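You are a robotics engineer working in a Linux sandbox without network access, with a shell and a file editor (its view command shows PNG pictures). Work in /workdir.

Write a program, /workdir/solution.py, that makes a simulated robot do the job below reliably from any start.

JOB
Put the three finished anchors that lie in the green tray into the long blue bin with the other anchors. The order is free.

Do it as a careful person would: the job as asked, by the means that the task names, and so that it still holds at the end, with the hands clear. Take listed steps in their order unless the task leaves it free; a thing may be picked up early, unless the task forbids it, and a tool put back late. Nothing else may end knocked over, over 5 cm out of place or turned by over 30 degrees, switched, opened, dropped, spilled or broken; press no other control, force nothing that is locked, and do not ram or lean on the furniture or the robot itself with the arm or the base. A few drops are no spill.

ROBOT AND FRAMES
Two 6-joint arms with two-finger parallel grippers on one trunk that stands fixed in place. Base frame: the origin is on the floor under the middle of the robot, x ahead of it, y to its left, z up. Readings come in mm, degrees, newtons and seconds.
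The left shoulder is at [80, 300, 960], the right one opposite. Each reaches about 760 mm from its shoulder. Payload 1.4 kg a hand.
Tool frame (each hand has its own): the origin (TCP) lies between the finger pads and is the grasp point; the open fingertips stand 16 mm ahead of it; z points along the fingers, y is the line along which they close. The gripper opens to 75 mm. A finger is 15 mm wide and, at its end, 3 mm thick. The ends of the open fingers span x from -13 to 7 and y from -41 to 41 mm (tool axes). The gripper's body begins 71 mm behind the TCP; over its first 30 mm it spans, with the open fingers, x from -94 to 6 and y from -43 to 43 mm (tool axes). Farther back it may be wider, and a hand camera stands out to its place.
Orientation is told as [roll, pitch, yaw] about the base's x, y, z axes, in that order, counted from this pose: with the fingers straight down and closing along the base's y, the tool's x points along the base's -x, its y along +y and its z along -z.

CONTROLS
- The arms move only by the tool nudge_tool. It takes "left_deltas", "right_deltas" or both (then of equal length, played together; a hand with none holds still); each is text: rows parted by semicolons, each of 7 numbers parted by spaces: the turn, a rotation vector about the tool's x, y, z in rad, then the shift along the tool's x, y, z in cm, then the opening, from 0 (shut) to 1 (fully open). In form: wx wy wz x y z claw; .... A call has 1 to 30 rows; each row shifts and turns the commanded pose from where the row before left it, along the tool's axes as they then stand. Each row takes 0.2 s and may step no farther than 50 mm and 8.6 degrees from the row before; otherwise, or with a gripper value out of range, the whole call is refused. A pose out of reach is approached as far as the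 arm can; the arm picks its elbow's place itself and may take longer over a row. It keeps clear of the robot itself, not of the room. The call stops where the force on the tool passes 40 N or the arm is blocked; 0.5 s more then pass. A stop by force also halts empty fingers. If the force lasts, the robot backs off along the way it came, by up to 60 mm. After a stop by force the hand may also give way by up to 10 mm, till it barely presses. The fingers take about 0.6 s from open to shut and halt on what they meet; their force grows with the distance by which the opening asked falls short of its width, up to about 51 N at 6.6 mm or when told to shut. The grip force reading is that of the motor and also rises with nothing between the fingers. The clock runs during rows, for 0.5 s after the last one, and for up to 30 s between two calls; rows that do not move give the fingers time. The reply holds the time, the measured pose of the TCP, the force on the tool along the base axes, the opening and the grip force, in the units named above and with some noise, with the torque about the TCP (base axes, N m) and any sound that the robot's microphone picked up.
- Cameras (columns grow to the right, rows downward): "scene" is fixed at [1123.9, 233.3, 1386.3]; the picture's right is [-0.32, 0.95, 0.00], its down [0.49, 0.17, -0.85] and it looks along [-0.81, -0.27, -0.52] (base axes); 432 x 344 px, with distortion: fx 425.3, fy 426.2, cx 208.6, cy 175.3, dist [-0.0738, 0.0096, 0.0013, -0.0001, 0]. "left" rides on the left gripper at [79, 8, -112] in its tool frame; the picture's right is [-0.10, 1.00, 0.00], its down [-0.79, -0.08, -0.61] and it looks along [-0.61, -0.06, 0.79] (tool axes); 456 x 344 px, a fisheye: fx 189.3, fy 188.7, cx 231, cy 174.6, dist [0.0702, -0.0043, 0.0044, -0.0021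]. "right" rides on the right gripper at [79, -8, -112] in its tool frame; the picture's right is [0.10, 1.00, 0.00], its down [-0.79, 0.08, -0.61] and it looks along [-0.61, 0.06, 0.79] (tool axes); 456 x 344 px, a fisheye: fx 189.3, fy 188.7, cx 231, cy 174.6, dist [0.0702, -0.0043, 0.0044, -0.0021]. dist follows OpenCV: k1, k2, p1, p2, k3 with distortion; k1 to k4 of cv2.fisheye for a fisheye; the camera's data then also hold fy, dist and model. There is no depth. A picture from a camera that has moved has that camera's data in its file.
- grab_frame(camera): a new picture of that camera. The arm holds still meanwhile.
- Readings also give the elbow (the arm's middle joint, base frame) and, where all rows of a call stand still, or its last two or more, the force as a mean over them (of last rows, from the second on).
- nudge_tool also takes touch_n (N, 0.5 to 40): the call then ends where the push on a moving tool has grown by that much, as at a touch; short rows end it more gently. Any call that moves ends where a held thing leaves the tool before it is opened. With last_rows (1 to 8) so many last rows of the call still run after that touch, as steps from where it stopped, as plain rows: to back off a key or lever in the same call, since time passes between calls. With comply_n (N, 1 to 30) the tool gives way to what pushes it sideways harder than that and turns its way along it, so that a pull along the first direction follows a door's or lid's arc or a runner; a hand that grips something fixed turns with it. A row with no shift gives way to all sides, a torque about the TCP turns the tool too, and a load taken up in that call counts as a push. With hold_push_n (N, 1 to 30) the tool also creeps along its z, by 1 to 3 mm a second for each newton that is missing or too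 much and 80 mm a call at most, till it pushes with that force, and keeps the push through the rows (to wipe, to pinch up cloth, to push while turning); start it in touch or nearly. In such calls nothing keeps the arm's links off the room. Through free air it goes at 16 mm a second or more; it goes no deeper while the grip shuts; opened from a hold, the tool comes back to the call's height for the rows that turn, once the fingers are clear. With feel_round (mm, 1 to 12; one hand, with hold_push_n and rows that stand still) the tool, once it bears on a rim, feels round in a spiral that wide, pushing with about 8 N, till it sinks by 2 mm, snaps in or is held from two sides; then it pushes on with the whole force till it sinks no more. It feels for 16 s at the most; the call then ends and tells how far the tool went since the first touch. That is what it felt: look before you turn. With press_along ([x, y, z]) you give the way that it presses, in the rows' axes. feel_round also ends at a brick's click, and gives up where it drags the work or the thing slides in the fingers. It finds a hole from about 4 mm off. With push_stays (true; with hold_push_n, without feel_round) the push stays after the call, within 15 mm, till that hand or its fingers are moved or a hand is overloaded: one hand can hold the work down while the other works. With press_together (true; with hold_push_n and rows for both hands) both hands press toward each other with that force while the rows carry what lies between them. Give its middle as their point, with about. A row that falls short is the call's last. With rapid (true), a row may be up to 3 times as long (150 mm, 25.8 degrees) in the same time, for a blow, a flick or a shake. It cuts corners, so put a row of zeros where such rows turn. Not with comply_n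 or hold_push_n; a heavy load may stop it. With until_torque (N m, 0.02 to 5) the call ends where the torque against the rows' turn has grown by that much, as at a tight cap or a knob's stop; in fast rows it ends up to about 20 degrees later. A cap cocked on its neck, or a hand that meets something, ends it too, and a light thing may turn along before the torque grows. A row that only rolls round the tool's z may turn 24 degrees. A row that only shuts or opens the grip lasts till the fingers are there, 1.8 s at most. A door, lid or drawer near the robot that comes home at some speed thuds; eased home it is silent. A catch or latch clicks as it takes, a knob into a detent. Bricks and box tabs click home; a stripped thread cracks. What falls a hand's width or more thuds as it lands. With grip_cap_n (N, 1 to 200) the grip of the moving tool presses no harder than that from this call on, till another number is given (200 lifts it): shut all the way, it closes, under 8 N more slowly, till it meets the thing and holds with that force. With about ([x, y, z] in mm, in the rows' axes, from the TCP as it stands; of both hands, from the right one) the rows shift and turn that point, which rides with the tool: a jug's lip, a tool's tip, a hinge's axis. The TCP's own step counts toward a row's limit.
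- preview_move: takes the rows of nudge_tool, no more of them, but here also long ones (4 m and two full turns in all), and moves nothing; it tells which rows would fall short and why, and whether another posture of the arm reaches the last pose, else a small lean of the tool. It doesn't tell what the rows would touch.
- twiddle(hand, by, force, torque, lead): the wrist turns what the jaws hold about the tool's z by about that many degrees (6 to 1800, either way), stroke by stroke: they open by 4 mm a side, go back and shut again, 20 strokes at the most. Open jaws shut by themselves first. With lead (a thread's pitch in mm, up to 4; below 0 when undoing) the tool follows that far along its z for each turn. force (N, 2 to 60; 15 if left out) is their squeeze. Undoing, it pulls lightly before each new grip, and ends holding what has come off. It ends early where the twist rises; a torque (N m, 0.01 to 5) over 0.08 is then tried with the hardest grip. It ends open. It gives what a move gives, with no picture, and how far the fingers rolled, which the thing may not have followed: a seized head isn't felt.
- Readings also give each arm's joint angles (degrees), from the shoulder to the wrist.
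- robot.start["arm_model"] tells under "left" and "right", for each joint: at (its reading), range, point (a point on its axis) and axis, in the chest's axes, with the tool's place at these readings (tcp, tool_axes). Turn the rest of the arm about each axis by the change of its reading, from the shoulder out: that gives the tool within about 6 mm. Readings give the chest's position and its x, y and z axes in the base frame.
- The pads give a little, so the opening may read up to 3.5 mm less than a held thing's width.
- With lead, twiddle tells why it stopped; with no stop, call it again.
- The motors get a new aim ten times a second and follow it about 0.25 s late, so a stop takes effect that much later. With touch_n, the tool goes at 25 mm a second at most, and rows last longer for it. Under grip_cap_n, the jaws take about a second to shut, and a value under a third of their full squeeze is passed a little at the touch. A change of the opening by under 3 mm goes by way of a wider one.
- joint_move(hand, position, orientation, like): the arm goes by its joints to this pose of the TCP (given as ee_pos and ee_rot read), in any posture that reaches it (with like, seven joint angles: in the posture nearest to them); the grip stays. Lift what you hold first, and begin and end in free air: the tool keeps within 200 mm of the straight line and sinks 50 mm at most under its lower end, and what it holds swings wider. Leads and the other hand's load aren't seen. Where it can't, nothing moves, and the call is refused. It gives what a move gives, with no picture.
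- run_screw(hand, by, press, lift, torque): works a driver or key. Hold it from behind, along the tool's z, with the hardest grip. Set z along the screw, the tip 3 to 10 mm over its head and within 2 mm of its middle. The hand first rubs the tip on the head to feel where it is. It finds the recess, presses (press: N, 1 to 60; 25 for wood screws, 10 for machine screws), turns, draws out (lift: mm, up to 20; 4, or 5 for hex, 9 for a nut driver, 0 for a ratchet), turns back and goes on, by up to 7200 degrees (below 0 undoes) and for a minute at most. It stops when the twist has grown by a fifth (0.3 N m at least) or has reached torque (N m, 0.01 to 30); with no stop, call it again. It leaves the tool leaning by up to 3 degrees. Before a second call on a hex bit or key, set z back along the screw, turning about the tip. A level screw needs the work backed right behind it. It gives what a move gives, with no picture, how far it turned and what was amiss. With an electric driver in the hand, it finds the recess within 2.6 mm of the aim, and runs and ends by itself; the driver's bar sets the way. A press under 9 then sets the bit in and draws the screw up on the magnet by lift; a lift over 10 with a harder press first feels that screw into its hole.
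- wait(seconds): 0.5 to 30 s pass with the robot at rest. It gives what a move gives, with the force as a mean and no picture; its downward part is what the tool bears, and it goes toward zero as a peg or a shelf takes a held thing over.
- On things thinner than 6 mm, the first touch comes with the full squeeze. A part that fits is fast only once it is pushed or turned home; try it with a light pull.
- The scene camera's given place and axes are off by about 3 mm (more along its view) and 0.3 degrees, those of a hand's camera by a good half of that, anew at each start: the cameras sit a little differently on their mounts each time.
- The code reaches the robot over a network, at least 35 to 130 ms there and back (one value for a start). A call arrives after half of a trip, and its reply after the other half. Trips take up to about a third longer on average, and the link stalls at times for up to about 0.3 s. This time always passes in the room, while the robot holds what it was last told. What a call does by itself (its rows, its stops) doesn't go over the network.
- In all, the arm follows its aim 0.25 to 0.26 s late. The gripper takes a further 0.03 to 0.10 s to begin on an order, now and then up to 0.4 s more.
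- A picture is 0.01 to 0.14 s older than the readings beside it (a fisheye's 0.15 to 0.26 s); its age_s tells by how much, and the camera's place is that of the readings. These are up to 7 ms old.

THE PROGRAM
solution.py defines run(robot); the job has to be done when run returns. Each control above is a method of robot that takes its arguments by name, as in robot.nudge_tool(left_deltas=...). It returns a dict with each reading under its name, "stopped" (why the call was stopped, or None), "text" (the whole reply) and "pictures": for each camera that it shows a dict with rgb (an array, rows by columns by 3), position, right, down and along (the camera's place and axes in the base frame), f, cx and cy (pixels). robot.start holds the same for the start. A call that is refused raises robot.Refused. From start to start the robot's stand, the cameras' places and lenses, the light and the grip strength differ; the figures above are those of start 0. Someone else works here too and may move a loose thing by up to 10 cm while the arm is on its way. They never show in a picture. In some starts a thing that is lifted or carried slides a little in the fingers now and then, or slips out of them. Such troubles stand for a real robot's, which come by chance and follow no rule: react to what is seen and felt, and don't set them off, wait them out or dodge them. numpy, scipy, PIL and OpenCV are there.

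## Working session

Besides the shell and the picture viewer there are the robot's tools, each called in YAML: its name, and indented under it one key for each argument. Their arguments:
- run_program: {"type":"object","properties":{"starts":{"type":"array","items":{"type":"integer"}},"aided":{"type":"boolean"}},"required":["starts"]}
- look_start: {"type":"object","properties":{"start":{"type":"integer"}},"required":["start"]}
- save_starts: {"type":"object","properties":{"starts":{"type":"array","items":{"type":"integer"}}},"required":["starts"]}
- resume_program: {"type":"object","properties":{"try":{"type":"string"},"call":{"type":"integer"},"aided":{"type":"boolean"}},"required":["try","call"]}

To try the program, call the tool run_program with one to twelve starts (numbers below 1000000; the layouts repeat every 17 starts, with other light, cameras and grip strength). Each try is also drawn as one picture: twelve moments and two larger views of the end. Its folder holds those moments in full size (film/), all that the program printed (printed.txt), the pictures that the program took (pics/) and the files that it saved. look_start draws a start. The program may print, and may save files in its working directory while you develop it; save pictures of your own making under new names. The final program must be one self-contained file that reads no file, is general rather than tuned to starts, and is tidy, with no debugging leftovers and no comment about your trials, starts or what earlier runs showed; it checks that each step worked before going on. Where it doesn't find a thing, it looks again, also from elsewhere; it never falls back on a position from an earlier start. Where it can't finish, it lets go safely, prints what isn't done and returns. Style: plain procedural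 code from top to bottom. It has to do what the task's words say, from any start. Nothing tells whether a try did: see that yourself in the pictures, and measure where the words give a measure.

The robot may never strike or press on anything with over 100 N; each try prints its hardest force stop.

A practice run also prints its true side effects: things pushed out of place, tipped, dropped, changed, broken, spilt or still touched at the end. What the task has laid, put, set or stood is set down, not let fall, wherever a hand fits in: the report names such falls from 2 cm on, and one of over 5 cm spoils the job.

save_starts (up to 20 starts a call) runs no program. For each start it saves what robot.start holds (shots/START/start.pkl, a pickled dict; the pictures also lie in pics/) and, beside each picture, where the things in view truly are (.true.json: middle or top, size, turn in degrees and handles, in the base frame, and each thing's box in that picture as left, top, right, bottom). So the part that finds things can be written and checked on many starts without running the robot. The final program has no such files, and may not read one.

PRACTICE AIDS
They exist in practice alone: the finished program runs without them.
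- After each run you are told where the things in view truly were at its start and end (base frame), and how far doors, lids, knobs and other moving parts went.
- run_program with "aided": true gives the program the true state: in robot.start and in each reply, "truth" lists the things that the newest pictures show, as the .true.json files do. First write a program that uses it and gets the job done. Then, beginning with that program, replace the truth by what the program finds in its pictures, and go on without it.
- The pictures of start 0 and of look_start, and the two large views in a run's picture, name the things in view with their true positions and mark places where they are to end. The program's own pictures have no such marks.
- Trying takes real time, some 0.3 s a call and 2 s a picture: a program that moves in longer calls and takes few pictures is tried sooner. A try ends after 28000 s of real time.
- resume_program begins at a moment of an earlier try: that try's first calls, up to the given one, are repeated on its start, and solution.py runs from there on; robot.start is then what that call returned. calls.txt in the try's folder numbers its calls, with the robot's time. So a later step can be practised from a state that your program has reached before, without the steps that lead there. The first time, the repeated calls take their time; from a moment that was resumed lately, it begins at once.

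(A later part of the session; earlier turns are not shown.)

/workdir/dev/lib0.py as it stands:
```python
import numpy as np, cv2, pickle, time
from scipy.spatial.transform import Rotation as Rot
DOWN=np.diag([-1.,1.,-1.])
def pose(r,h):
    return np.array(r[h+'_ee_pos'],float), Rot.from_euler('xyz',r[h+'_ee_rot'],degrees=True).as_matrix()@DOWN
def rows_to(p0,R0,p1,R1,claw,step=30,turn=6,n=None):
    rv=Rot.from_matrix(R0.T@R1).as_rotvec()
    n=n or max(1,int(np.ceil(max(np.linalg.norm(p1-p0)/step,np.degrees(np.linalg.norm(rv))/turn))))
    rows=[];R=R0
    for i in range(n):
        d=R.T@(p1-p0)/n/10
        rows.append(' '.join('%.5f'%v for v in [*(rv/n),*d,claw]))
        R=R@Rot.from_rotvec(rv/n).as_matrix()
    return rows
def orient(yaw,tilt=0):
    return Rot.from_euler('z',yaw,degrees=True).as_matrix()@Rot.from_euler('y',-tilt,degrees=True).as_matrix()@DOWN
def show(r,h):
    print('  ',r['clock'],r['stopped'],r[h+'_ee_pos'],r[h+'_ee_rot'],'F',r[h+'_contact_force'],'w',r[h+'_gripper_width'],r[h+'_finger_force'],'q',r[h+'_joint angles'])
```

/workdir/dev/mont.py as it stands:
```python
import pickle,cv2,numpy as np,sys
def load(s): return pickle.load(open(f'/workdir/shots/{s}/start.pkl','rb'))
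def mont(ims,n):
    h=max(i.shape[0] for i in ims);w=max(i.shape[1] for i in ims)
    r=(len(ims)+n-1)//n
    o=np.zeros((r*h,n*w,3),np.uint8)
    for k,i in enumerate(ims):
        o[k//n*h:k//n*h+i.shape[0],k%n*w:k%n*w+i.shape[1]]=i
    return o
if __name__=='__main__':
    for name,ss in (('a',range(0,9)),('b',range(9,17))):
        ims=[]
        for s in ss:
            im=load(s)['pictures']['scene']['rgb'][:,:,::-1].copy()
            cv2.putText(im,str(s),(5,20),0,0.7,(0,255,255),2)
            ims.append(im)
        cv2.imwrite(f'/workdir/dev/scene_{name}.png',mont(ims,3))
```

run_program:
  starts: [0]
  aided: true

```text
start 0: the program ran to its end; ended at 24 s after 23 calls; force stops 0; side effects: none; picture: runs/002_start0/film.png
truly, at the start (base frame, mm): finished anchor middle [477.0, 232.0, 763.0], turned -134.0 degrees; finished anchor middle [517.0, 191.0, 763.0], turned 45.0 degrees; finished anchor middle [554.0, 143.0, 763.0], turned 98.0 degrees; finished anchor middle [479.0, -193.0, 791.0], turned 95.0 degrees; finished anchor middle [518.0, -210.0, 793.0], turned 6.0 degrees; finished anchor middle [433.0, -151.0, 781.0], turned 136.0 degrees; finished anchor middle [553.0, -263.0, 798.0], turned -146.0 degrees; finished anchor middle [528.0, -192.0, 806.0], turned -134.0 degrees; finished anchor middle [452.0, -138.0, 791.0], turned 1.0 degrees; finished anchor middle [563.0, -234.0, 809.0], turned 52.0 degrees; blue fabric bin middle [539.0, -191.0, 806.0], turned -135.0 degrees; finished anchor middle [564.0, -231.0, 788.0], turned -133.0 degrees; green checking tray middle [516.0, 191.0, 758.0], turned -135.0 degrees; finished anchor middle [514.0, -144.0, 806.0], turned 52.0 degrees; finished anchor middle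 [606.0, -288.0, 786.0], turned 115.0 degrees; finished anchor middle [489.0, -106.0, 805.0], turned 72.0 degrees
truly, at the end (base frame, mm): finished anchor middle [477.0, 232.0, 763.0], turned -134.0 degrees; blue fabric bin top [539.0, -191.0, 754.0], turned -135.0 degrees; finished anchor middle [517.0, 191.0, 763.0], turned 45.0 degrees; finished anchor middle [554.0, 143.0, 763.0], turned 98.0 degrees; finished anchor middle [479.0, -193.0, 791.0], turned 95.0 degrees; finished anchor middle [528.0, -192.0, 806.0], turned -134.0 degrees; finished anchor middle [494.0, -166.0, 798.0], turned 166.0 degrees; finished anchor middle [518.0, -210.0, 793.0], turned 6.0 degrees; finished anchor middle [514.0, -144.0, 806.0], turned 52.0 degrees; finished anchor middle [433.0, -151.0, 781.0], turned 136.0 degrees; finished anchor middle [452.0, -138.0, 791.0], turned 1.0 degrees; finished anchor middle [477.0, -195.0, 773.0], turned -120.0 degrees; finished anchor middle [528.0, -200.0, 784.0], turned -164.0 degrees; blue fabric bin middle [539.0, -191.0, 806.0], turned -135.0 degrees; finished anchor middle [563.0, -234.0, 809.0], turned 52.0 degrees; finished anchor middle [489.0, -106.0, 805.0], turned 72.0 degrees
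: 1.6
left_ee_pos: [471.0, 200.5, 903.1]
left_ee_rot: [-0.2, -0.3, -14.4]
left_contact_force: [-12.2, 2.6, -2.1]
left_ft_torque: [-0.04, -0.01, 0.02]
left_gripper_width: 75.1
left_finger_force: 0.1
left_joint angles: [13.6, 47.1, 0.0, 55.8, 76.8, 89.8, -0.8]
left_elbow: [269.3, 250.8, 1141.7]
right_ee_pos: [397.1, -300.0, 884.2]
right_ee_rot: [-0.4, 0.0, 0.5]
right_contact_force: [-0.2, -0.3, 0.1]
right_ft_torque: [-0.01, -0.03, -0.02]
right_gripper_width: 74.9
right_finger_force: 0.1
right_joint angles: [0.2, 26.8, 0.0, 93.4, 59.8, 90.4, -0.3]
right_elbow: [196.4, -299.1, 1197.7]
left joints allow a turn about the tool's z of: [120.0, -120.0]
chest position: [0.1, -0.1, 960.0]
chest axes: [[1.0, 0.0, 0.0], [0.0, 1.0, 0.0], [0.0, 0.0, 1.0]]
taken ['stopped', 'text', 'taken', 'truth', 'pictures']
cmd [500. 190. 860.] [ -0. -10. -15.] []
   2.7 None [498.5, 192.9, 853.6] [-0.2, -8.7, -14.5] F [6.5, -2.5, 0.2] w 75.1 0.1 q [13.7, 46.1, 0.0, 68.0, 57.2, 89.7, -0.8]
cmd [517. 191. 820.] [ 0.  0. 45.] []
   5.7 None [517.0, 190.6, 823.6] [-0.1, -0.4, 44.5] F [-13.1, 1.7, 0.4] w 75.1 0.0 q [9.2, 57.9, 0.0, 54.1, 67.6, 90.3, 53.7]
cmd [477. 232. 820.] [  0.   0. -45.] []
   9.6 None [475.6, 234.3, 815.2] [-0.4, 1.0, -44.4] F [8.9, -1.0, -1.7] w 75.1 0.1 q [12.3, 49.6, 0.0, 71.8, 59.6, 90.2, -32.1]
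cmd [554. 143. 820.] [  0. -20.   8.] []
   12.3 None [554.4, 143.4, 822.7] [-0.4, -19.9, 8.0] F [-2.4, 1.3, 1.0] w 75.1 0.0 q [18.2, 54.2, 0.0, 61.0, 46.6, 98.3, 24.9]
cmd [450.   0. 920.] [  0. -20. -40.] []
   14.6 None [449.9, 3.3, 916.3] [0.3, -19.4, -39.8] F [-5.7, 3.7, -3.1] w 75.1 0.1 q [37.3, 42.8, 0.0, 60.0, 57.8, 89.4, -2.3]
cmd [ 490. -140.  920.] [  0. -35. -45.] []
   16.4 None [481.4, -120.0, 918.4] [-0.3, -32.7, -44.3] F [0.1, -1.0, -2.0] w 75.1 0.0 q [44.9, 67.7, 0.0, 16.6, 63.0, 90.0, 0.5]
cmd [450. 100. 920.] [  0. -20. -40.] []
   19.1 None [441.1, 116.6, 921.8] [0.2, -18.1, -39.4] F [3.5, -3.3, -0.6] w 75.1 0.1 q [25.5, 27.1, 0.0, 83.7, 51.5, 85.9, -13.2]
cmd [ 420. -300.  980.] [0. 0. 0.] []
   20.6 None [418.3, -301.3, 983.3] [-0.1, -0.4, 0.1] F [-9.9, 0.0, -4.3] w 74.9 0.1 q [-0.1, 29.7, 0.0, 66.2, 83.7, 90.1, -0.2]
cmd [ 500. -200.  980.] [0. 0. 0.] []
   21.6 None [443.8, -269.7, 983.0] [0.0, -0.6, 0.1] F [-10.3, 0.2, -4.6] w 74.9 0.2 q [4.1, 37.2, 0.0, 54.3, 87.9, 90.1, 4.0]
cmd [ 500. -150.  960.] [  0.   0. -45.] []
   24.0 None [445.3, -218.2, 953.8] [-0.3, 0.3, -44.9] F [4.8, -1.0, 1.0] w 74.9 0.1 q [6.9, 34.5, 0.0, 65.5, 80.4, 89.9, 51.8]
```

```bash
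cd /workdir/runs/002_start0; ls . pics film; cat calls.txt | cut -c1-150 | head -30; head -12 printed.txt; cd /workdir/dev; cat > view.py <<'E'
import sys,glob,cv2
from mont import mont
d=sys.argv[1]; pat=sys.argv[2] if len(sys.argv)>2 else '*'
n=int(sys.argv[3]) if len(sys.argv)>3 else 3
fs=sorted(glob.glob(f'{d}/pics/{pat}.png'))
if len(sys.argv)>4: fs=fs[slice(*map(int,sys.argv[4].split(':')))]
ims=[]
for f in fs:
    im=cv2.imread(f); cv2.putText(im,f.split('/')[-1][:-4],(3,15),0,0.5,(0,255,255),1); ims.append(im)
cv2.imwrite('/workdir/dev/v.png',mont(ims,n))
E
python3 view.py ../runs/002_start0 '*' 3 3:15
```

```text
.:
calls.txt
film
film.png
log.pkl
pics
printed.txt
solution.py

film:
00_0s.png
01_6s.png
02_6s.png
03_12s.png
04_12s.png
05_17s.png
06_17s.png
07_22s.png
08_22s.png
09_24s.png
10_24s.png
11_24s.png

pics:
000_left.json
000_left.png
000_right.json
000_right.png
000_scene.json
000_scene.png
002_left.json
002_left.png
004_left.json
004_left.png
007_left.json
007_left.png
009_left.json
009_left.png
012_left.json
012_left.png
014_left.json
014_left.png
016_left.json
016_left.png
017_scene.json
017_scene.png
018_right.json
018_right.png
023_right.json
023_right.png
025_right.json
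025_right.png
026_scene.json
026_scene.png
1 1.6 s nudge_tool
2 1.7 s grab_frame
3 2.7 s nudge_tool
4 2.8 s grab_frame
5 5.7 s nudge_tool
6 5.8 s grab_frame
7 9.6 s nudge_tool
8 9.7 s grab_frame
9 12.3 s nudge_tool
10 12.4 s grab_frame
11 14.6 s nudge_tool
12 14.7 s grab_frame
13 16.4 s nudge_tool
14 16.4 s grab_frame
15 16.6 s grab_frame
16 16.7 s grab_frame
17 19.1 s nudge_tool
18 20.6 s nudge_tool
19 21.6 s nudge_tool
20 21.7 s grab_frame
21 24.0 s nudge_tool
22 24.1 s grab_frame
23 24.2 s grab_frame
cmd [470. 200. 900.] [  0.   0. -15.] []
   1.6 None [471.0, 200.5, 903.1] [-0.2, -0.3, -14.4] F [-12.2, 2.6, -2.1] w 75.1 0.1 q [13.6, 47.1, 0.0, 55.8, 76.8, 89.8, -0.8]
clock: 1.6
left_ee_pos: [471.0, 200.5, 903.1]
left_ee_rot: [-0.2, -0.3, -14.4]
left_contact_force: [-12.2, 2.6, -2.1]
left_ft_torque: [-0.04, -0.01, 0.02]
left_gripper_width: 75.1
left_finger_force: 0.1
left_joint angles: [13.6, 47.1, 0.0, 55.8, 76.8, 89.8, -0.8]
left_elbow: [269.3, 250.8, 1141.7]
right_ee_pos: [397.1, -300.0, 884.2]
```

View /workdir/dev/v.png

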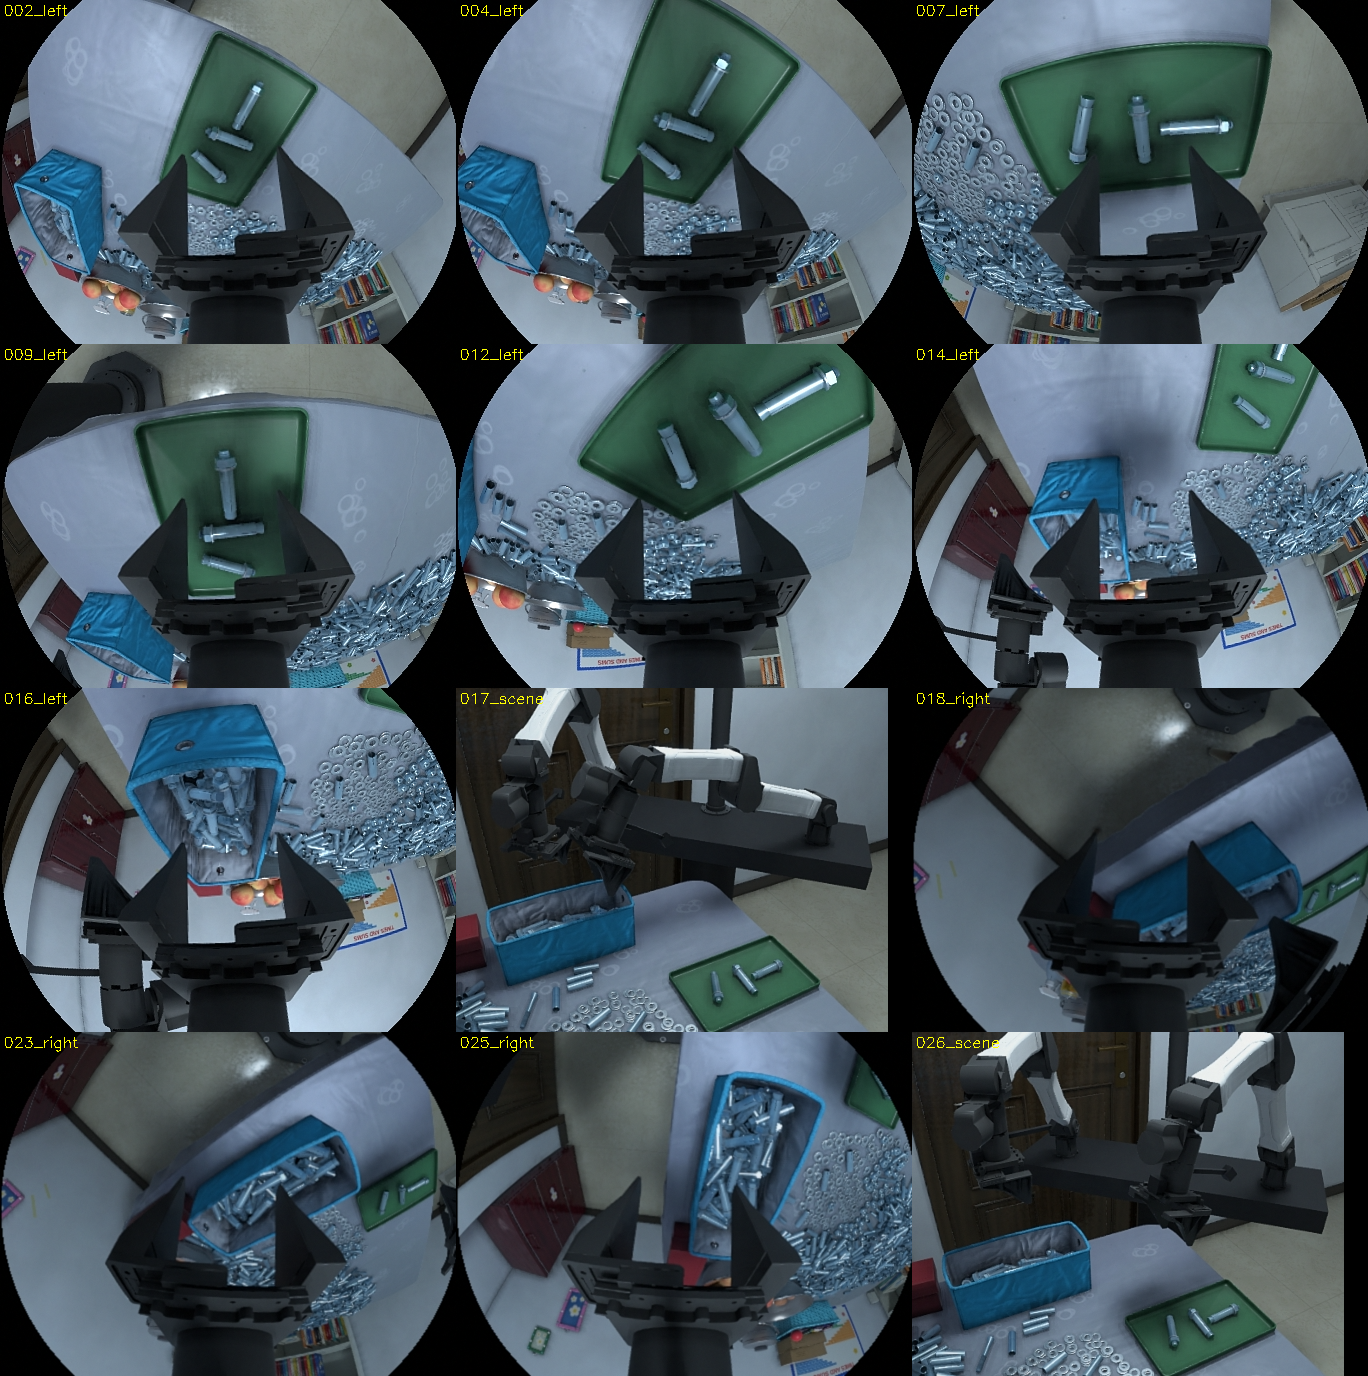

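```bash
cd /workdir/dev; cat > cam.py <<'E'
import numpy as np, cv2, json, pickle
from scipy.spatial.transform import Rotation as Rot
def axes(pic): return np.column_stack([pic['right'],pic['down'],pic['along']])
def proj_cam(pic,P):
    P=np.asarray(P,float); k=pic['dist']
    if pic['model']=='fisheye':
        r=np.hypot(P[...,0],P[...,1])+1e-9; t=np.arctan2(r,P[...,2])
        s=t*(1+k[0]*t**2+k[1]*t**4+k[2]*t**6+k[3]*t**8)/r
        u,v=P[...,0]*s,P[...,1]*s
    else:
        x,y=P[...,0]/P[...,2],P[...,1]/P[...,2]; r2=x*x+y*y
        s=1+k[0]*r2+k[1]*r2**2+k[4]*r2**3
        u=x*s+2*k[2]*x*y+k[3]*(r2+2*x*x); v=y*s+k[2]*(r2+2*y*y)+2*k[3]*x*y
    return np.stack([pic['f']*u+pic['cx'],pic['fy']*v+pic['cy']],-1)
def proj(pic,P): return proj_cam(pic,(np.asarray(P,float)-pic['position'])@axes(pic))
def rect(c,w,l,yaw,z,n=15):
    a=np.radians(yaw); ex=np.array([np.cos(a),np.sin(a),0]); ey=np.array([-np.sin(a),np.cos(a),0])
    C=[np.array([c[0],c[1],z])+sx*w/2*ex+sy*l/2*ey for sx,sy in((1,1),(1,-1),(-1,-1),(-1,1),(1,1))]
    return np.vstack([np.linspace(C[i],C[i+1],n) for i in range(4)])
def loadpic(path):
    p=json.load(open(path[:-4]+'.json'))
    p={k:(np.array(v) if isinstance(v,list) else v) for k,v in p.items()}
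    p['rgb']=cv2.imread(path)[:,:,::-1].copy(); return p
E
cat > t1.py <<'E'
from cam import *
from mont import mont
ims=[]
for f in ('002_left','007_left','012_left','016_left','025_right','026_scene'):
    p=loadpic(f'../runs/002_start0/pics/{f}.png'); im=p['rgb'][:,:,::-1].copy()
    for P in (rect((516,191),160,260,-135,766),rect((539,-191),119,277,-135,862),rect((539,-191),119,277,-135,750),np.array([[477,232,763],[517,191,763],[554,143,763]])):
        for u in proj(p,P): cv2.circle(im,(int(round(u[0])),int(round(u[1]))),1,(0,0,255),-1)
    ims.append(im)
cv2.imwrite('v.png',mont(ims,3))
log=pickle.load(open('../runs/002_start0/log.pkl','rb'))
from lib0 import pose
for i,r in enumerate(log):
    if 'left' in r['pictures']:
        p=r['pictures']['left']; P,R=pose(log[i-1] if 'left_ee_pos' in log[i-1] else log[i-2],'left')
        print(((p['position']-P)@R).round(1),(R.T@axes(p)).round(3).T.tolist())
print(log[1]['truth'][:2])
E
python3 t1.py
```

```text
[  78.8    7.8 -112.4] [[-0.097, 0.995, -0.0], [-0.787, -0.077, -0.612], [-0.609, -0.059, 0.791]]
[  79.     8.3 -112.4] [[-0.096, 0.995, -0.002], [-0.788, -0.077, -0.611], [-0.609, -0.057, 0.791]]
[  78.4    7.7 -112.7] [[-0.097, 0.995, 0.0], [-0.786, -0.076, -0.613], [-0.61, -0.059, 0.79]]
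[  79.2    7.7 -112.6] [[-0.096, 0.995, -0.001], [-0.787, -0.076, -0.612], [-0.609, -0.058, 0.791]]
[  78.6    7.7 -112.8] [[-0.096, 0.995, -0.001], [-0.786, -0.077, -0.613], [-0.61, -0.058, 0.79]]
[  78.7    7.8 -112.8] [[-0.097, 0.995, -0.001], [-0.787, -0.077, -0.612], [-0.609, -0.058, 0.791]]
[  79.9    7.6 -112.1] [[-0.098, 0.995, 0.0], [-0.79, -0.078, -0.608], [-0.605, -0.059, 0.794]]
[{'name': 'finished anchor', 'centre': [477.0, 232.0, 763.0], 'size': [21.0, 21.0, 75.0], 'yaw': -134.0, 'tilt': 87, 'foot_top_z': [748.0, 778.0]}, {'name': 'finished anchor', 'centre': [517.0, 191.0, 763.0], 'size': [21.0, 21.0, 75.0], 'yaw': 45.0, 'tilt': 86, 'foot_top_z': [750.0, 776.0]}]
```

View /workdir/dev/v.png

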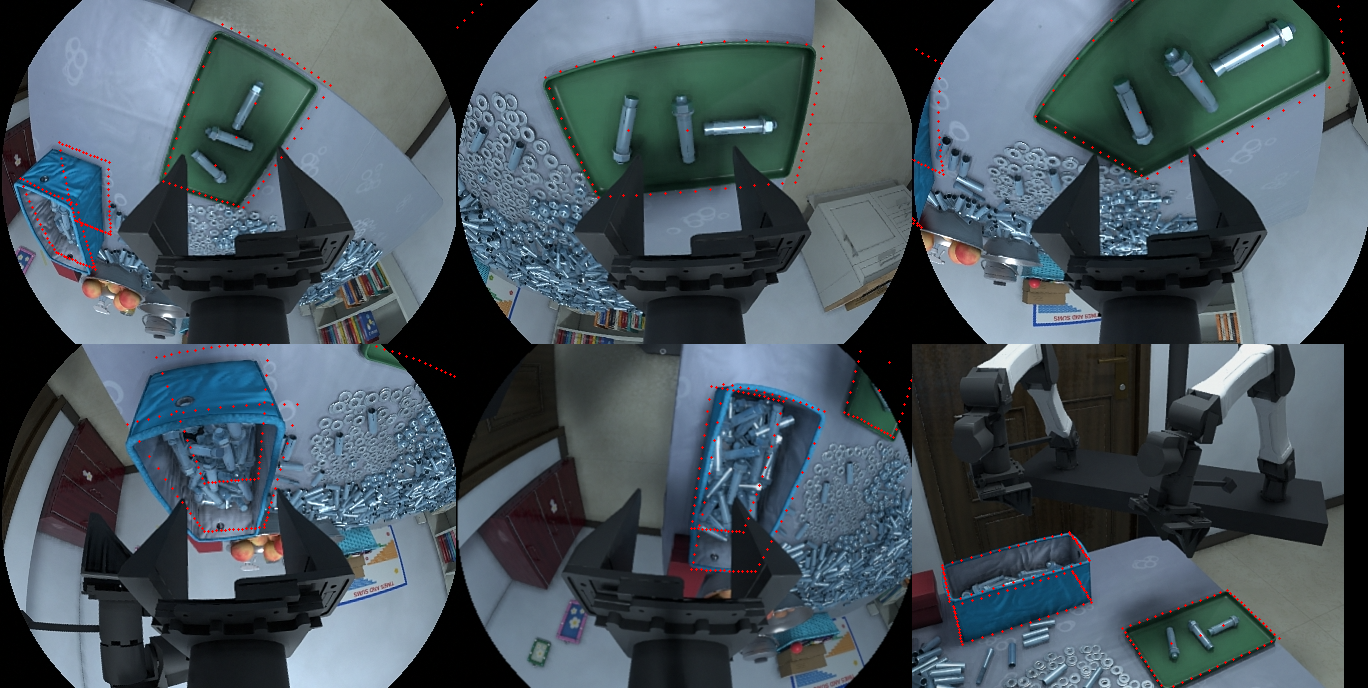

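```bash
cd /workdir/dev; cat lib0.py > ../solution.py; cat >> ../solution.py <<'E'
def run(robot):
    log=[]; S={'r':robot.start}
    def go(h,p,R,claw=1,step=30,extra=0,**k):
        p0,R0=pose(S['r'],h)
        p=p0 if p is None else np.array(p,float); R=R0 if R is None else R
        rows=rows_to(p0,R0,p,R,claw,step=step)+['0 0 0 0 0 0 %f'%claw]*extra
        for i in range(0,len(rows),30):
            r=robot.nudge_tool(**{h+'_deltas':';'.join(rows[i:i+30])},**k)
        S['r']=r
        print('cmd',h,p.round(),claw,k);show(r,h)
        log.append(r)
        return r
    def grab(c):
        r=robot.grab_frame(camera=c);log.append(r);return r
    T=[t['centre'] for t in robot.start['truth'] if t['name']=='finished anchor' and t['centre'][1]>0]
    T.sort(key=lambda c:-c[1])
    a=np.array(T[0]); off=a-[477,232,763]
    go('left',a+[0,0,80],orient(-45,0),.7);go('left',a+[0,0,50],orient(-45,0),.7);grab('left')
    for i in range(6):
        p,R=pose(S['r'],'left')
        r=go('left',p+[0,0,-50],None,.7,step=5,touch_n=4)
        if r['stopped']: print(r['text'][:300]); grab('left')
        if pose(r,'left')[0][2]<780: break
    go('left',None,None,0,extra=3);grab('left')
    go('left',a+[0,0,45],None,0);grab('left')
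    b=np.array([430,10,763])+off
    go('left',b+[0,0,45],orient(0,0),0);grab('left')
    for i in range(6):
        p,R=pose(S['r'],'left')
        r=go('left',p+[0,0,-50],None,0,step=5,touch_n=4)
        if pose(r,'left')[0][2]<780: break
    grab('left')
    go('left',None,None,.5,extra=3);grab('left')
    go('left',b+[0,0,90],None,.5);grab('left')
    go('left',[400,300,885],orient(0,0),1);r=grab('scene')
    c=np.array([t['centre'] for t in r['truth'] if t['name']=='finished anchor' and np.linalg.norm(t['centre']-b)<60][0]);print(c)
    go('right',[380,-250,930],orient(0,0),.7)
    go('right',c+[0,0,160],orient(0,0),.7);grab('right')
    go('right',c+[0,0,50],orient(0,0),.7);grab('right');grab('scene')
    for i in range(6):
        p,R=pose(S['r'],'right')
        r=go('right',p+[0,0,-50],None,.7,step=5,touch_n=4)
        if pose(r,'right')[0][2]<780: break
    go('right',None,None,0,extra=3);grab('right')
    go('right',c+[0,0,140],None,0);grab('right')
    d=np.array([490,-142,900])+off
    go('right',d,orient(-45,0),0);grab('right')
    for i in range(6):
        p,R=pose(S['r'],'right')
        r=go('right',p+[0,0,-80],None,0,step=4,touch_n=2);grab('right')
        if pose(r,'right')[0][2]<845: break
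    go('right',None,None,.4,extra=3);grab('right')
    go('right',d,None,.4);grab('right')
    pickle.dump(log,open('log.pkl','wb'))
E
```

```text
(no output)
```

run_program:
  starts: [0]
  aided: true

```text
start 0: the program ran to its end; ended at 52 s after 60 calls; force stops 0; side effects: finished anchor was let fall 2 cm into its place; picture: runs/003_start0/film.png
truly, at the start (base frame, mm): finished anchor middle [477.0, 232.0, 763.0], turned -134.0 degrees; finished anchor middle [517.0, 191.0, 763.0], turned 45.0 degrees; finished anchor middle [554.0, 143.0, 763.0], turned 98.0 degrees; finished anchor middle [479.0, -193.0, 791.0], turned 95.0 degrees; finished anchor middle [518.0, -210.0, 793.0], turned 6.0 degrees; finished anchor middle [433.0, -151.0, 781.0], turned 136.0 degrees; finished anchor middle [553.0, -263.0, 798.0], turned -146.0 degrees; finished anchor middle [528.0, -192.0, 806.0], turned -134.0 degrees; finished anchor middle [452.0, -138.0, 791.0], turned 1.0 degrees; finished anchor middle [563.0, -234.0, 809.0], turned 52.0 degrees; blue fabric bin middle [539.0, -191.0, 806.0], turned -135.0 degrees; finished anchor middle [564.0, -231.0, 788.0], turned -133.0 degrees; green checking tray middle [516.0, 191.0, 758.0], turned -135.0 degrees; finished anchor middle [514.0, -144.0, 806.0], turned 52.0 degrees; finished anchor middle [606.0, -288.0, 786.0], turned 115.0 degrees; finished anchor middle [489.0, -106.0, 805.0], turned 72.0 degrees
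truly, at the end (base frame, mm): finished anchor middle [442.0, 0.0, 759.0], turned -96.0 degrees; finished anchor middle [517.0, 191.0, 763.0], turned 45.0 degrees; finished anchor middle [554.0, 143.0, 763.0], turned 98.0 degrees; finished anchor middle [513.0, -144.0, 806.0], turned 51.0 degrees; finished anchor middle [489.0, -106.0, 806.0], turned 72.0 degrees; finished anchor middle [494.0, -166.0, 798.0], turned 166.0 degrees; finished anchor middle [528.0, -192.0, 806.0], turned -134.0 degrees; finished anchor middle [488.0, -106.0, 791.0], turned -4.0 degrees; finished anchor middle [527.0, -123.0, 791.0], turned -5.0 degrees; finished anchor middle [528.0, -150.0, 790.0], turned 54.0 degrees; finished anchor middle [451.0, -138.0, 790.0], turned 1.0 degrees; finished anchor middle [464.0, -122.0, 784.0], turned 60.0 degrees; finished anchor middle [479.0, -193.0, 790.0], turned 99.0 degrees; finished anchor middle [545.0, -131.0, 786.0], turned -133.0 degrees; finished anchor middle [518.0, -210.0, 793.0], turned 6.0 degrees; blue fabric bin middle [539.0, -191.0, 806.0], turned -135.0 degrees
cmd right [ 490. -142.  900.] 0 {}
   41.7 None [488.7, -143.7, 895.8] [-0.1, 0.4, -45.0] F [-1.7, -0.5, -1.2] w 0.0 38.9 q [15.1, 51.3, 0.0, 50.1, 78.9, 89.7, 60.1]
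cmd right [ 489. -144.  816.] 0 {'touch_n': 2}
   42.8 stopped in row 2 (right hand): the force on the tool changed by as much as was asked; the commanded pose now lies on the row's line, as far along as the tool got [489.7, -143.5, 894.1] [0.0, 0.2, -45.0] F [11.1, 2.3, 1.7] w 0.0 39.5 q [15.2, 51.2, 0.0, 50.5, 78.4, 89.8, 60.1]
cmd right [ 490. -144.  814.] 0 {'touch_n': 2}
   44.0 stopped in row 3 (right hand): the force on the tool changed by as much as was asked; the commanded pose now lies on the row's line, as far along as the tool got [488.0, -143.9, 890.1] [-0.4, 0.5, -45.0] F [-8.8, -2.9, -2.4] w 0.0 39.9 q [15.1, 51.3, 0.0, 51.3, 77.9, 89.8, 60.1]
cmd right [ 488. -144.  810.] 0 {'touch_n': 2}
   45.1 stopped in row 2 (right hand): the force on the tool changed by as much as was asked; the commanded pose now lies on the row's line, as far along as the tool got [487.9, -144.7, 888.1] [-0.6, 0.3, -45.0] F [-2.2, -0.8, -1.6] w 0.0 39.3 q [15.2, 51.3, 0.0, 51.8, 77.5, 90.0, 60.1]
cmd right [ 488. -145.  808.] 0 {'touch_n': 2}
   46.0 stopped in row 1 (right hand): the force on the tool changed by as much as was asked; the commanded pose now lies on the row's line, as far along as the tool got [488.7, -144.0, 885.7] [-0.3, 0.2, -44.9] F [1.5, 0.9, -0.4] w 0.0 39.5 q [15.2, 51.1, 0.0, 52.6, 76.6, 90.0, 60.1]
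cmd right [ 489. -144.  806.] 0 {'touch_n': 2}
   47.0 stopped in row 2 (right hand): the force on the tool changed by as much as was asked; the commanded pose now lies on the row's line, as far along as the tool got [488.2, -143.3, 885.4] [-0.3, 0.2, -44.9] F [-4.7, -1.8, -2.0] w 0.0 39.3 q [15.3, 51.2, 0.0, 52.6, 76.6, 90.0, 60.2]
cmd right [ 488. -143.  805.] 0 {'touch_n': 2}
   48.1 stopped in row 2 (right hand): the force on the tool changed by as much as was asked; the commanded pose now lies on the row's line, as far along as the tool got [489.6, -142.9, 885.6] [0.0, 0.0, -44.9] F [1.6, 0.5, 0.7] w 0.0 39.0 q [15.3, 51.1, 0.0, 52.6, 76.3, 90.0, 60.2]
cmd right [ 490. -143.  886.] 0.4 {}
   51.1 None [489.7, -143.9, 885.4] [-0.1, 0.0, -45.0] F [0.1, 0.3, 0.3] w 30.1 0.1 q [15.2, 51.2, 0.0, 52.6, 76.3, 90.0, 60.1]
cmd right [ 490. -142.  900.] 0.4 {}
   52.0 None [490.3, -142.1, 902.1] [0.2, -0.1, -44.9] F [-6.6, -1.9, -1.2] w 30.1 0.0 q [15.4, 51.2, 0.0, 48.7, 79.8, 90.0, 60.2]
```

```bash
cd /workdir/runs/003_start0; grep -v '^clock\|^left_\|^right_' printed.txt | sed 's/the force on the tool changed.*tool got/TOUCH/; s/ q \[.*//' | paste - - | cut -c1-190 | head -44; cd ../../dev; python3 view.py ../runs/003_start0 '*' 4 3:23; python3 -c "
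import cv2;i=cv2.imread('v.png');cv2.imwrite('v.png',cv2.resize(i,None,fx=.8,fy=.8,interpolation=cv2.INTER_AREA))"
```

```text
cmd left [477. 232. 843.] 0.7 {}	   2.4 None [479.6, 231.4, 847.0] [0.3, -0.7, -44.7] F [5.2, -1.6, 1.1] w 53.2 0.1
cmd left [477. 232. 813.] 0.7 {}	   3.4 None [476.5, 232.6, 816.1] [0.1, -0.2, -44.8] F [0.4, -0.5, 2.7] w 53.2 0.0
cmd left [476. 233. 766.] 0.7 {'touch_n': 4}	   4.5 stopped in row 2 (left hand): TOUCH [472.3, 233.6, 814.2] [-0.6, 0.9, -45.0] F [-5.2, 1.5, -0.9] w 53.2 0.0
rig	cmd left [472. 234. 764.] 0.7 {'touch_n': 4}
   7.8 stopped in row 10 (left hand): TOUCH [475.3, 232.6, 772.5] [-0.3, 0.4, -45.0] F [-3.0, 0.6, 0.4] w 53.2 0.1	right
cmd left [475. 233. 772.] 0 {}	   9.8 None [475.7, 232.8, 772.5] [-0.2, 0.4, -45.2] F [1.2, 0.3, 0.2] w 12.8 51.4
cmd left [477. 232. 808.] 0 {}	   10.9 None [472.4, 234.0, 796.3] [-1.0, 1.6, -45.2] F [-0.2, 0.4, -3.3] w 12.8 51.1
cmd left [430.  10. 808.] 0 {}	   13.3 None [432.5, 10.2, 817.4] [-0.5, -1.2, -0.5] F [-12.2, 9.4, -0.9] w 12.8 50.8
cmd left [432.  10. 767.] 0 {'touch_n': 4}	   14.7 stopped in row 3 (left hand): TOUCH [432.5, 10.7, 812.2] [-0.3, -1.0, -0.2] F [1.1, -1.2, -1.3] w 12.8 51.2
cmd left [432.  11. 762.] 0 {'touch_n': 4}	   15.7 stopped in row 2 (left hand): TOUCH [432.3, 9.9, 810.9] [-0.4, -1.0, -0.2] F [-1.0, 0.7, -0.8] w 12.8 51.1
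cmd left [432.  10. 761.] 0 {'touch_n': 4}	   16.7 stopped in row 2 (left hand): TOUCH [432.5, 9.3, 810.8] [-0.5, -1.1, -0.3] F [-2.6, 2.4, -0.9] w 12.8 51.1
cmd left [432.   9. 761.] 0 {'touch_n': 4}	   17.8 stopped in row 3 (left hand): TOUCH [432.6, 9.4, 809.4] [-0.4, -1.2, -0.3] F [-3.4, 3.5, -0.7] w 12.8 51.2
cmd left [433.   9. 759.] 0 {'touch_n': 4}	   18.8 stopped in row 2 (left hand): TOUCH [432.9, 9.1, 809.0] [-0.5, -1.3, -0.3] F [-0.3, 0.1, -0.5] w 12.8 51.1
cmd left [433.   9. 759.] 0 {'touch_n': 4}	   19.8 stopped in row 2 (left hand): TOUCH [433.5, 8.7, 809.1] [-0.5, -1.4, -0.3] F [-2.8, 2.5, -0.3] w 12.8 50.8
cmd left [434.   9. 809.] 0.5 {}	   21.5 None [433.8, 7.9, 811.7] [-0.5, -1.4, -0.3] F [-5.4, 3.4, -0.2] w 37.7 0.1
cmd left [430.  10. 853.] 0.5 {}	   22.6 None [427.6, 13.1, 840.4] [0.5, 0.1, -0.3] F [-3.6, 2.3, -3.1] w 37.7 0.1
cmd left [400. 300. 885.] 1 {}	   25.3 None [400.7, 297.8, 886.8] [-0.1, -0.9, 0.3] F [5.1, -1.0, 0.2] w 75.2 0.0
[442.   0. 759.]	cmd right [ 380. -250.  930.] 0.7 {}
   26.7 None [379.2, -253.2, 926.2] [-0.3, 0.9, 0.2] F [2.2, -0.2, -1.1] w 52.8 0.0	cmd right [442.   0. 919.] 0.7 {}
   28.9 None [429.5, -45.8, 930.4] [0.8, -1.5, 0.2] F [-11.5, -7.7, -3.6] w 52.8 0.1	cmd right [442.   0. 809.] 0.7 {}
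   30.7 None [446.2, 1.0, 809.0] [-0.1, 0.1, -0.3] F [-5.0, -4.7, 0.6] w 52.8 0.2	cmd right [446.   1. 759.] 0.7 {'touch_n': 4}
   31.9 stopped in row 2 (right hand): TOUCH [446.6, 2.0, 811.1] [0.2, 0.0, -0.3] F [-9.1, -6.9, -0.6] w 52.8 0.1	cmd right [447.   2. 761.] 0.7 {'touch_n': 4}
   32.9 stopped in row 2 (right hand): TOUCH [447.7, 3.0, 812.8] [0.4, -0.3, -0.3] F [1.9, 1.0, -0.2] w 52.8 0.2	cmd right [448.   3. 763.] 0.7 {'touch_n': 4}
   33.9 stopped in row 2 (right hand): TOUCH [447.9, 2.6, 814.5] [0.3, -0.3, -0.3] F [-1.5, -0.6, -0.2] w 52.8 0.1	cmd right [448.   3. 764.] 0.7 {'touch_n': 4}
   34.8 stopped in row 1 (right hand): TOUCH [447.7, 3.3, 814.0] [0.3, -0.2, -0.3] F [4.1, 2.9, -0.8] w 52.8 0.1	cmd right [448.   3. 764.] 0.7 {'touch_n': 4}
   35.6 stopped in row 1 (right hand): TOUCH [445.4, 1.5, 809.3] [-0.1, 0.4, -0.3] F [1.9, 0.1, -0.2] w 52.8 0.1	cmd right [445.   2. 759.] 0.7 {'touch_n': 4}
   36.5 stopped in row 1 (right hand): TOUCH [447.0, 2.5, 813.6] [0.1, 0.0, -0.3] F [-3.3, -2.3, 0.8] w 52.8 0.1	cmd right [447.   2. 814.] 0 {}
   38.3 None [448.2, 2.0, 812.6] [0.2, -0.2, -0.4] F [-3.2, -2.2, 0.7] w 0.0 39.3	cmd right [442.   0. 899.] 0 {}
   39.4 None [443.8, 0.1, 836.9] [0.1, 0.1, -0.3] F [-1.5, -0.7, 0.5] w 0.0 38.3	cmd right [ 490. -142.  900.] 0 {}
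   41.7 None [488.7, -143.7, 895.8] [-0.1, 0.4, -45.0] F [-1.7, -0.5, -1.2] w 0.0 38.9	cmd right [ 489. -144.  816.] 0 {'touch_n': 2}
   42.8 stopped in row 2 (right hand): TOUCH [489.7, -143.5, 894.1] [0.0, 0.2, -45.0] F [11.1, 2.3, 1.7] w 0.0 39.5	cmd right [ 490. -144.  814.] 0 {'touch_n': 2}
   44.0 stopped in row 3 (right hand): TOUCH [488.0, -143.9, 890.1] [-0.4, 0.5, -45.0] F [-8.8, -2.9, -2.4] w 0.0 39.9	cmd right [ 488. -144.  810.] 0 {'touch_n': 2}
   45.1 stopped in row 2 (right hand): TOUCH [487.9, -144.7, 888.1] [-0.6, 0.3, -45.0] F [-2.2, -0.8, -1.6] w 0.0 39.3	cmd right [ 488. -145.  808.] 0 {'touch_n': 2}
   46.0 stopped in row 1 (right hand): TOUCH [488.7, -144.0, 885.7] [-0.3, 0.2, -44.9] F [1.5, 0.9, -0.4] w 0.0 39.5	cmd right [ 489. -144.  806.] 0 {'touch_n': 2}
   47.0 stopped in row 2 (right hand): TOUCH [488.2, -143.3, 885.4] [-0.3, 0.2, -44.9] F [-4.7, -1.8, -2.0] w 0.0 39.3	cmd right [ 488. -143.  805.] 0 {'touch_n': 2}
   48.1 stopped in row 2 (right hand): TOUCH [489.6, -142.9, 885.6] [0.0, 0.0, -44.9] F [1.6, 0.5, 0.7] w 0.0 39.0	cmd right [ 490. -143.  886.] 0.4 {}
   51.1 None [489.7, -143.9, 885.4] [-0.1, 0.0, -45.0] F [0.1, 0.3, 0.3] w 30.1 0.1	cmd right [ 490. -142.  900.] 0.4 {}
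   52.0 None [490.3, -142.1, 902.1] [0.2, -0.1, -44.9] F [-6.6, -1.9, -1.2] w 30.1 0.0	
```

View /workdir/dev/v.png

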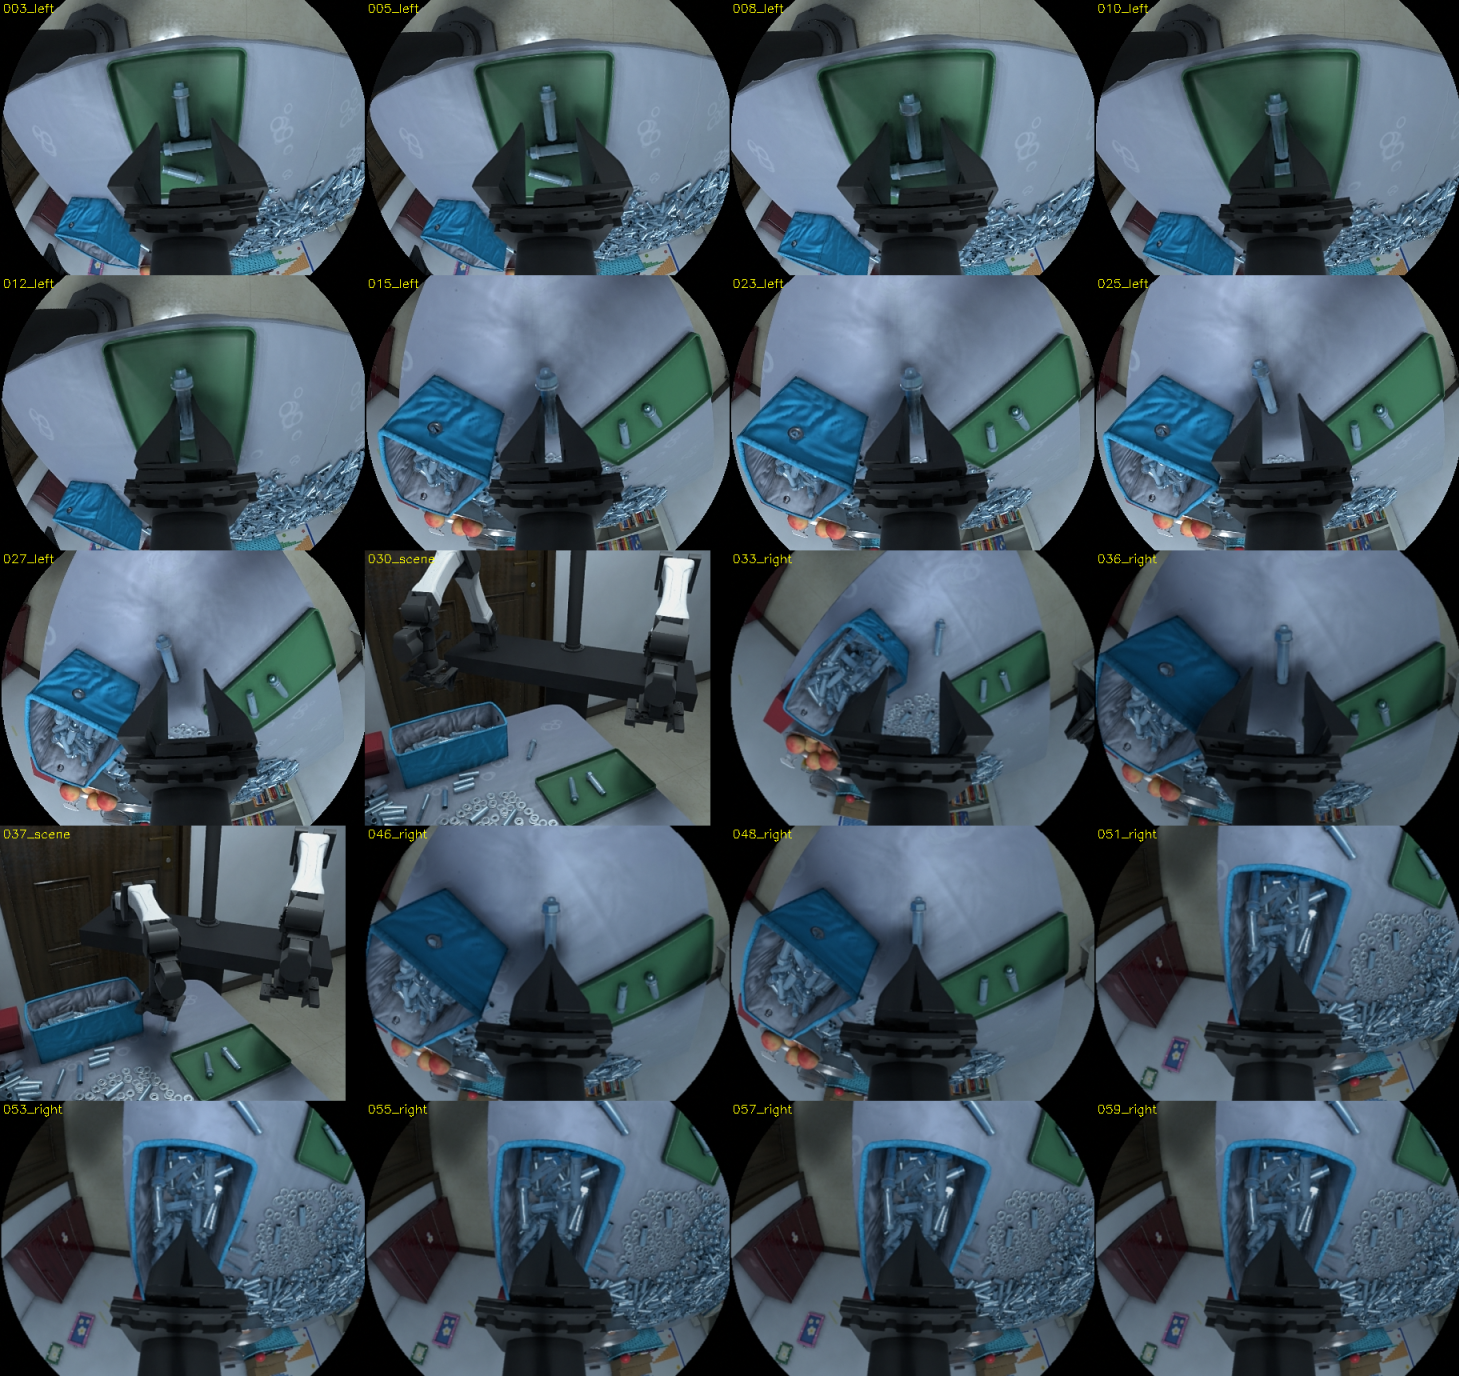

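```bash
cd /workdir/dev; cat lib0.py > ../solution.py; cat >> ../solution.py <<'E'
def run(robot):
    log=[]; S={'r':robot.start}
    def sh(r,h,tag=''):
        print(tag,r['clock'],(r['stopped'] or '')[:30],r[h+'_ee_pos'],r[h+'_ee_rot'],'F',r[h+'_contact_force'],'T',r[h+'_ft_torque'])
    def go(h,p,R,claw=1,step=30,extra=0,tag='go',**k):
        p0,R0=pose(S['r'],h)
        p=p0 if p is None else np.array(p,float); R=R0 if R is None else R
        rows=rows_to(p0,R0,p,R,claw,step=step)+['0 0 0 0 0 0 %f'%claw]*extra
        for i in range(0,len(rows),30):
            r=robot.nudge_tool(**{h+'_deltas':';'.join(rows[i:i+30])},**k)
        S['r']=r
        sh(r,h,tag)
        return r
    h='left'
    b=np.array([430,30,763.])
    go(h,b+[0,0,120],orient(-20,0),.4);go(h,b+[0,0,35],orient(-20,0),.4)
    for i in range(14):
        go(h,pose(S['r'],h)[0]+[0,0,-3],None,.4,extra=2,tag='step')
    for f in (1,3):
        go(h,b+[0,0,45],orient(-20,0),.4)
        for i in range(3):
            r=go(h,None,None,.4,extra=7,hold_push_n=f,tag='push%d'%f)
        print(r['text'][:200].replace('\n','|'))
    for f in (8,14):
        go(h,b+[0,0,45],orient(-20,0),.4)
        go(h,b+[0,0,-10],None,.4,step=5,touch_n=f,tag='touch%d'%f)
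    go(h,b+[0,0,45],orient(-20,0),.4)
    go(h,b+[0,0,0],orient(-20,0),.4,step=5,extra=3,tag='plain')
    go(h,b+[0,0,120],orient(-20,0),.4)
E
```

```text
(no output)
```

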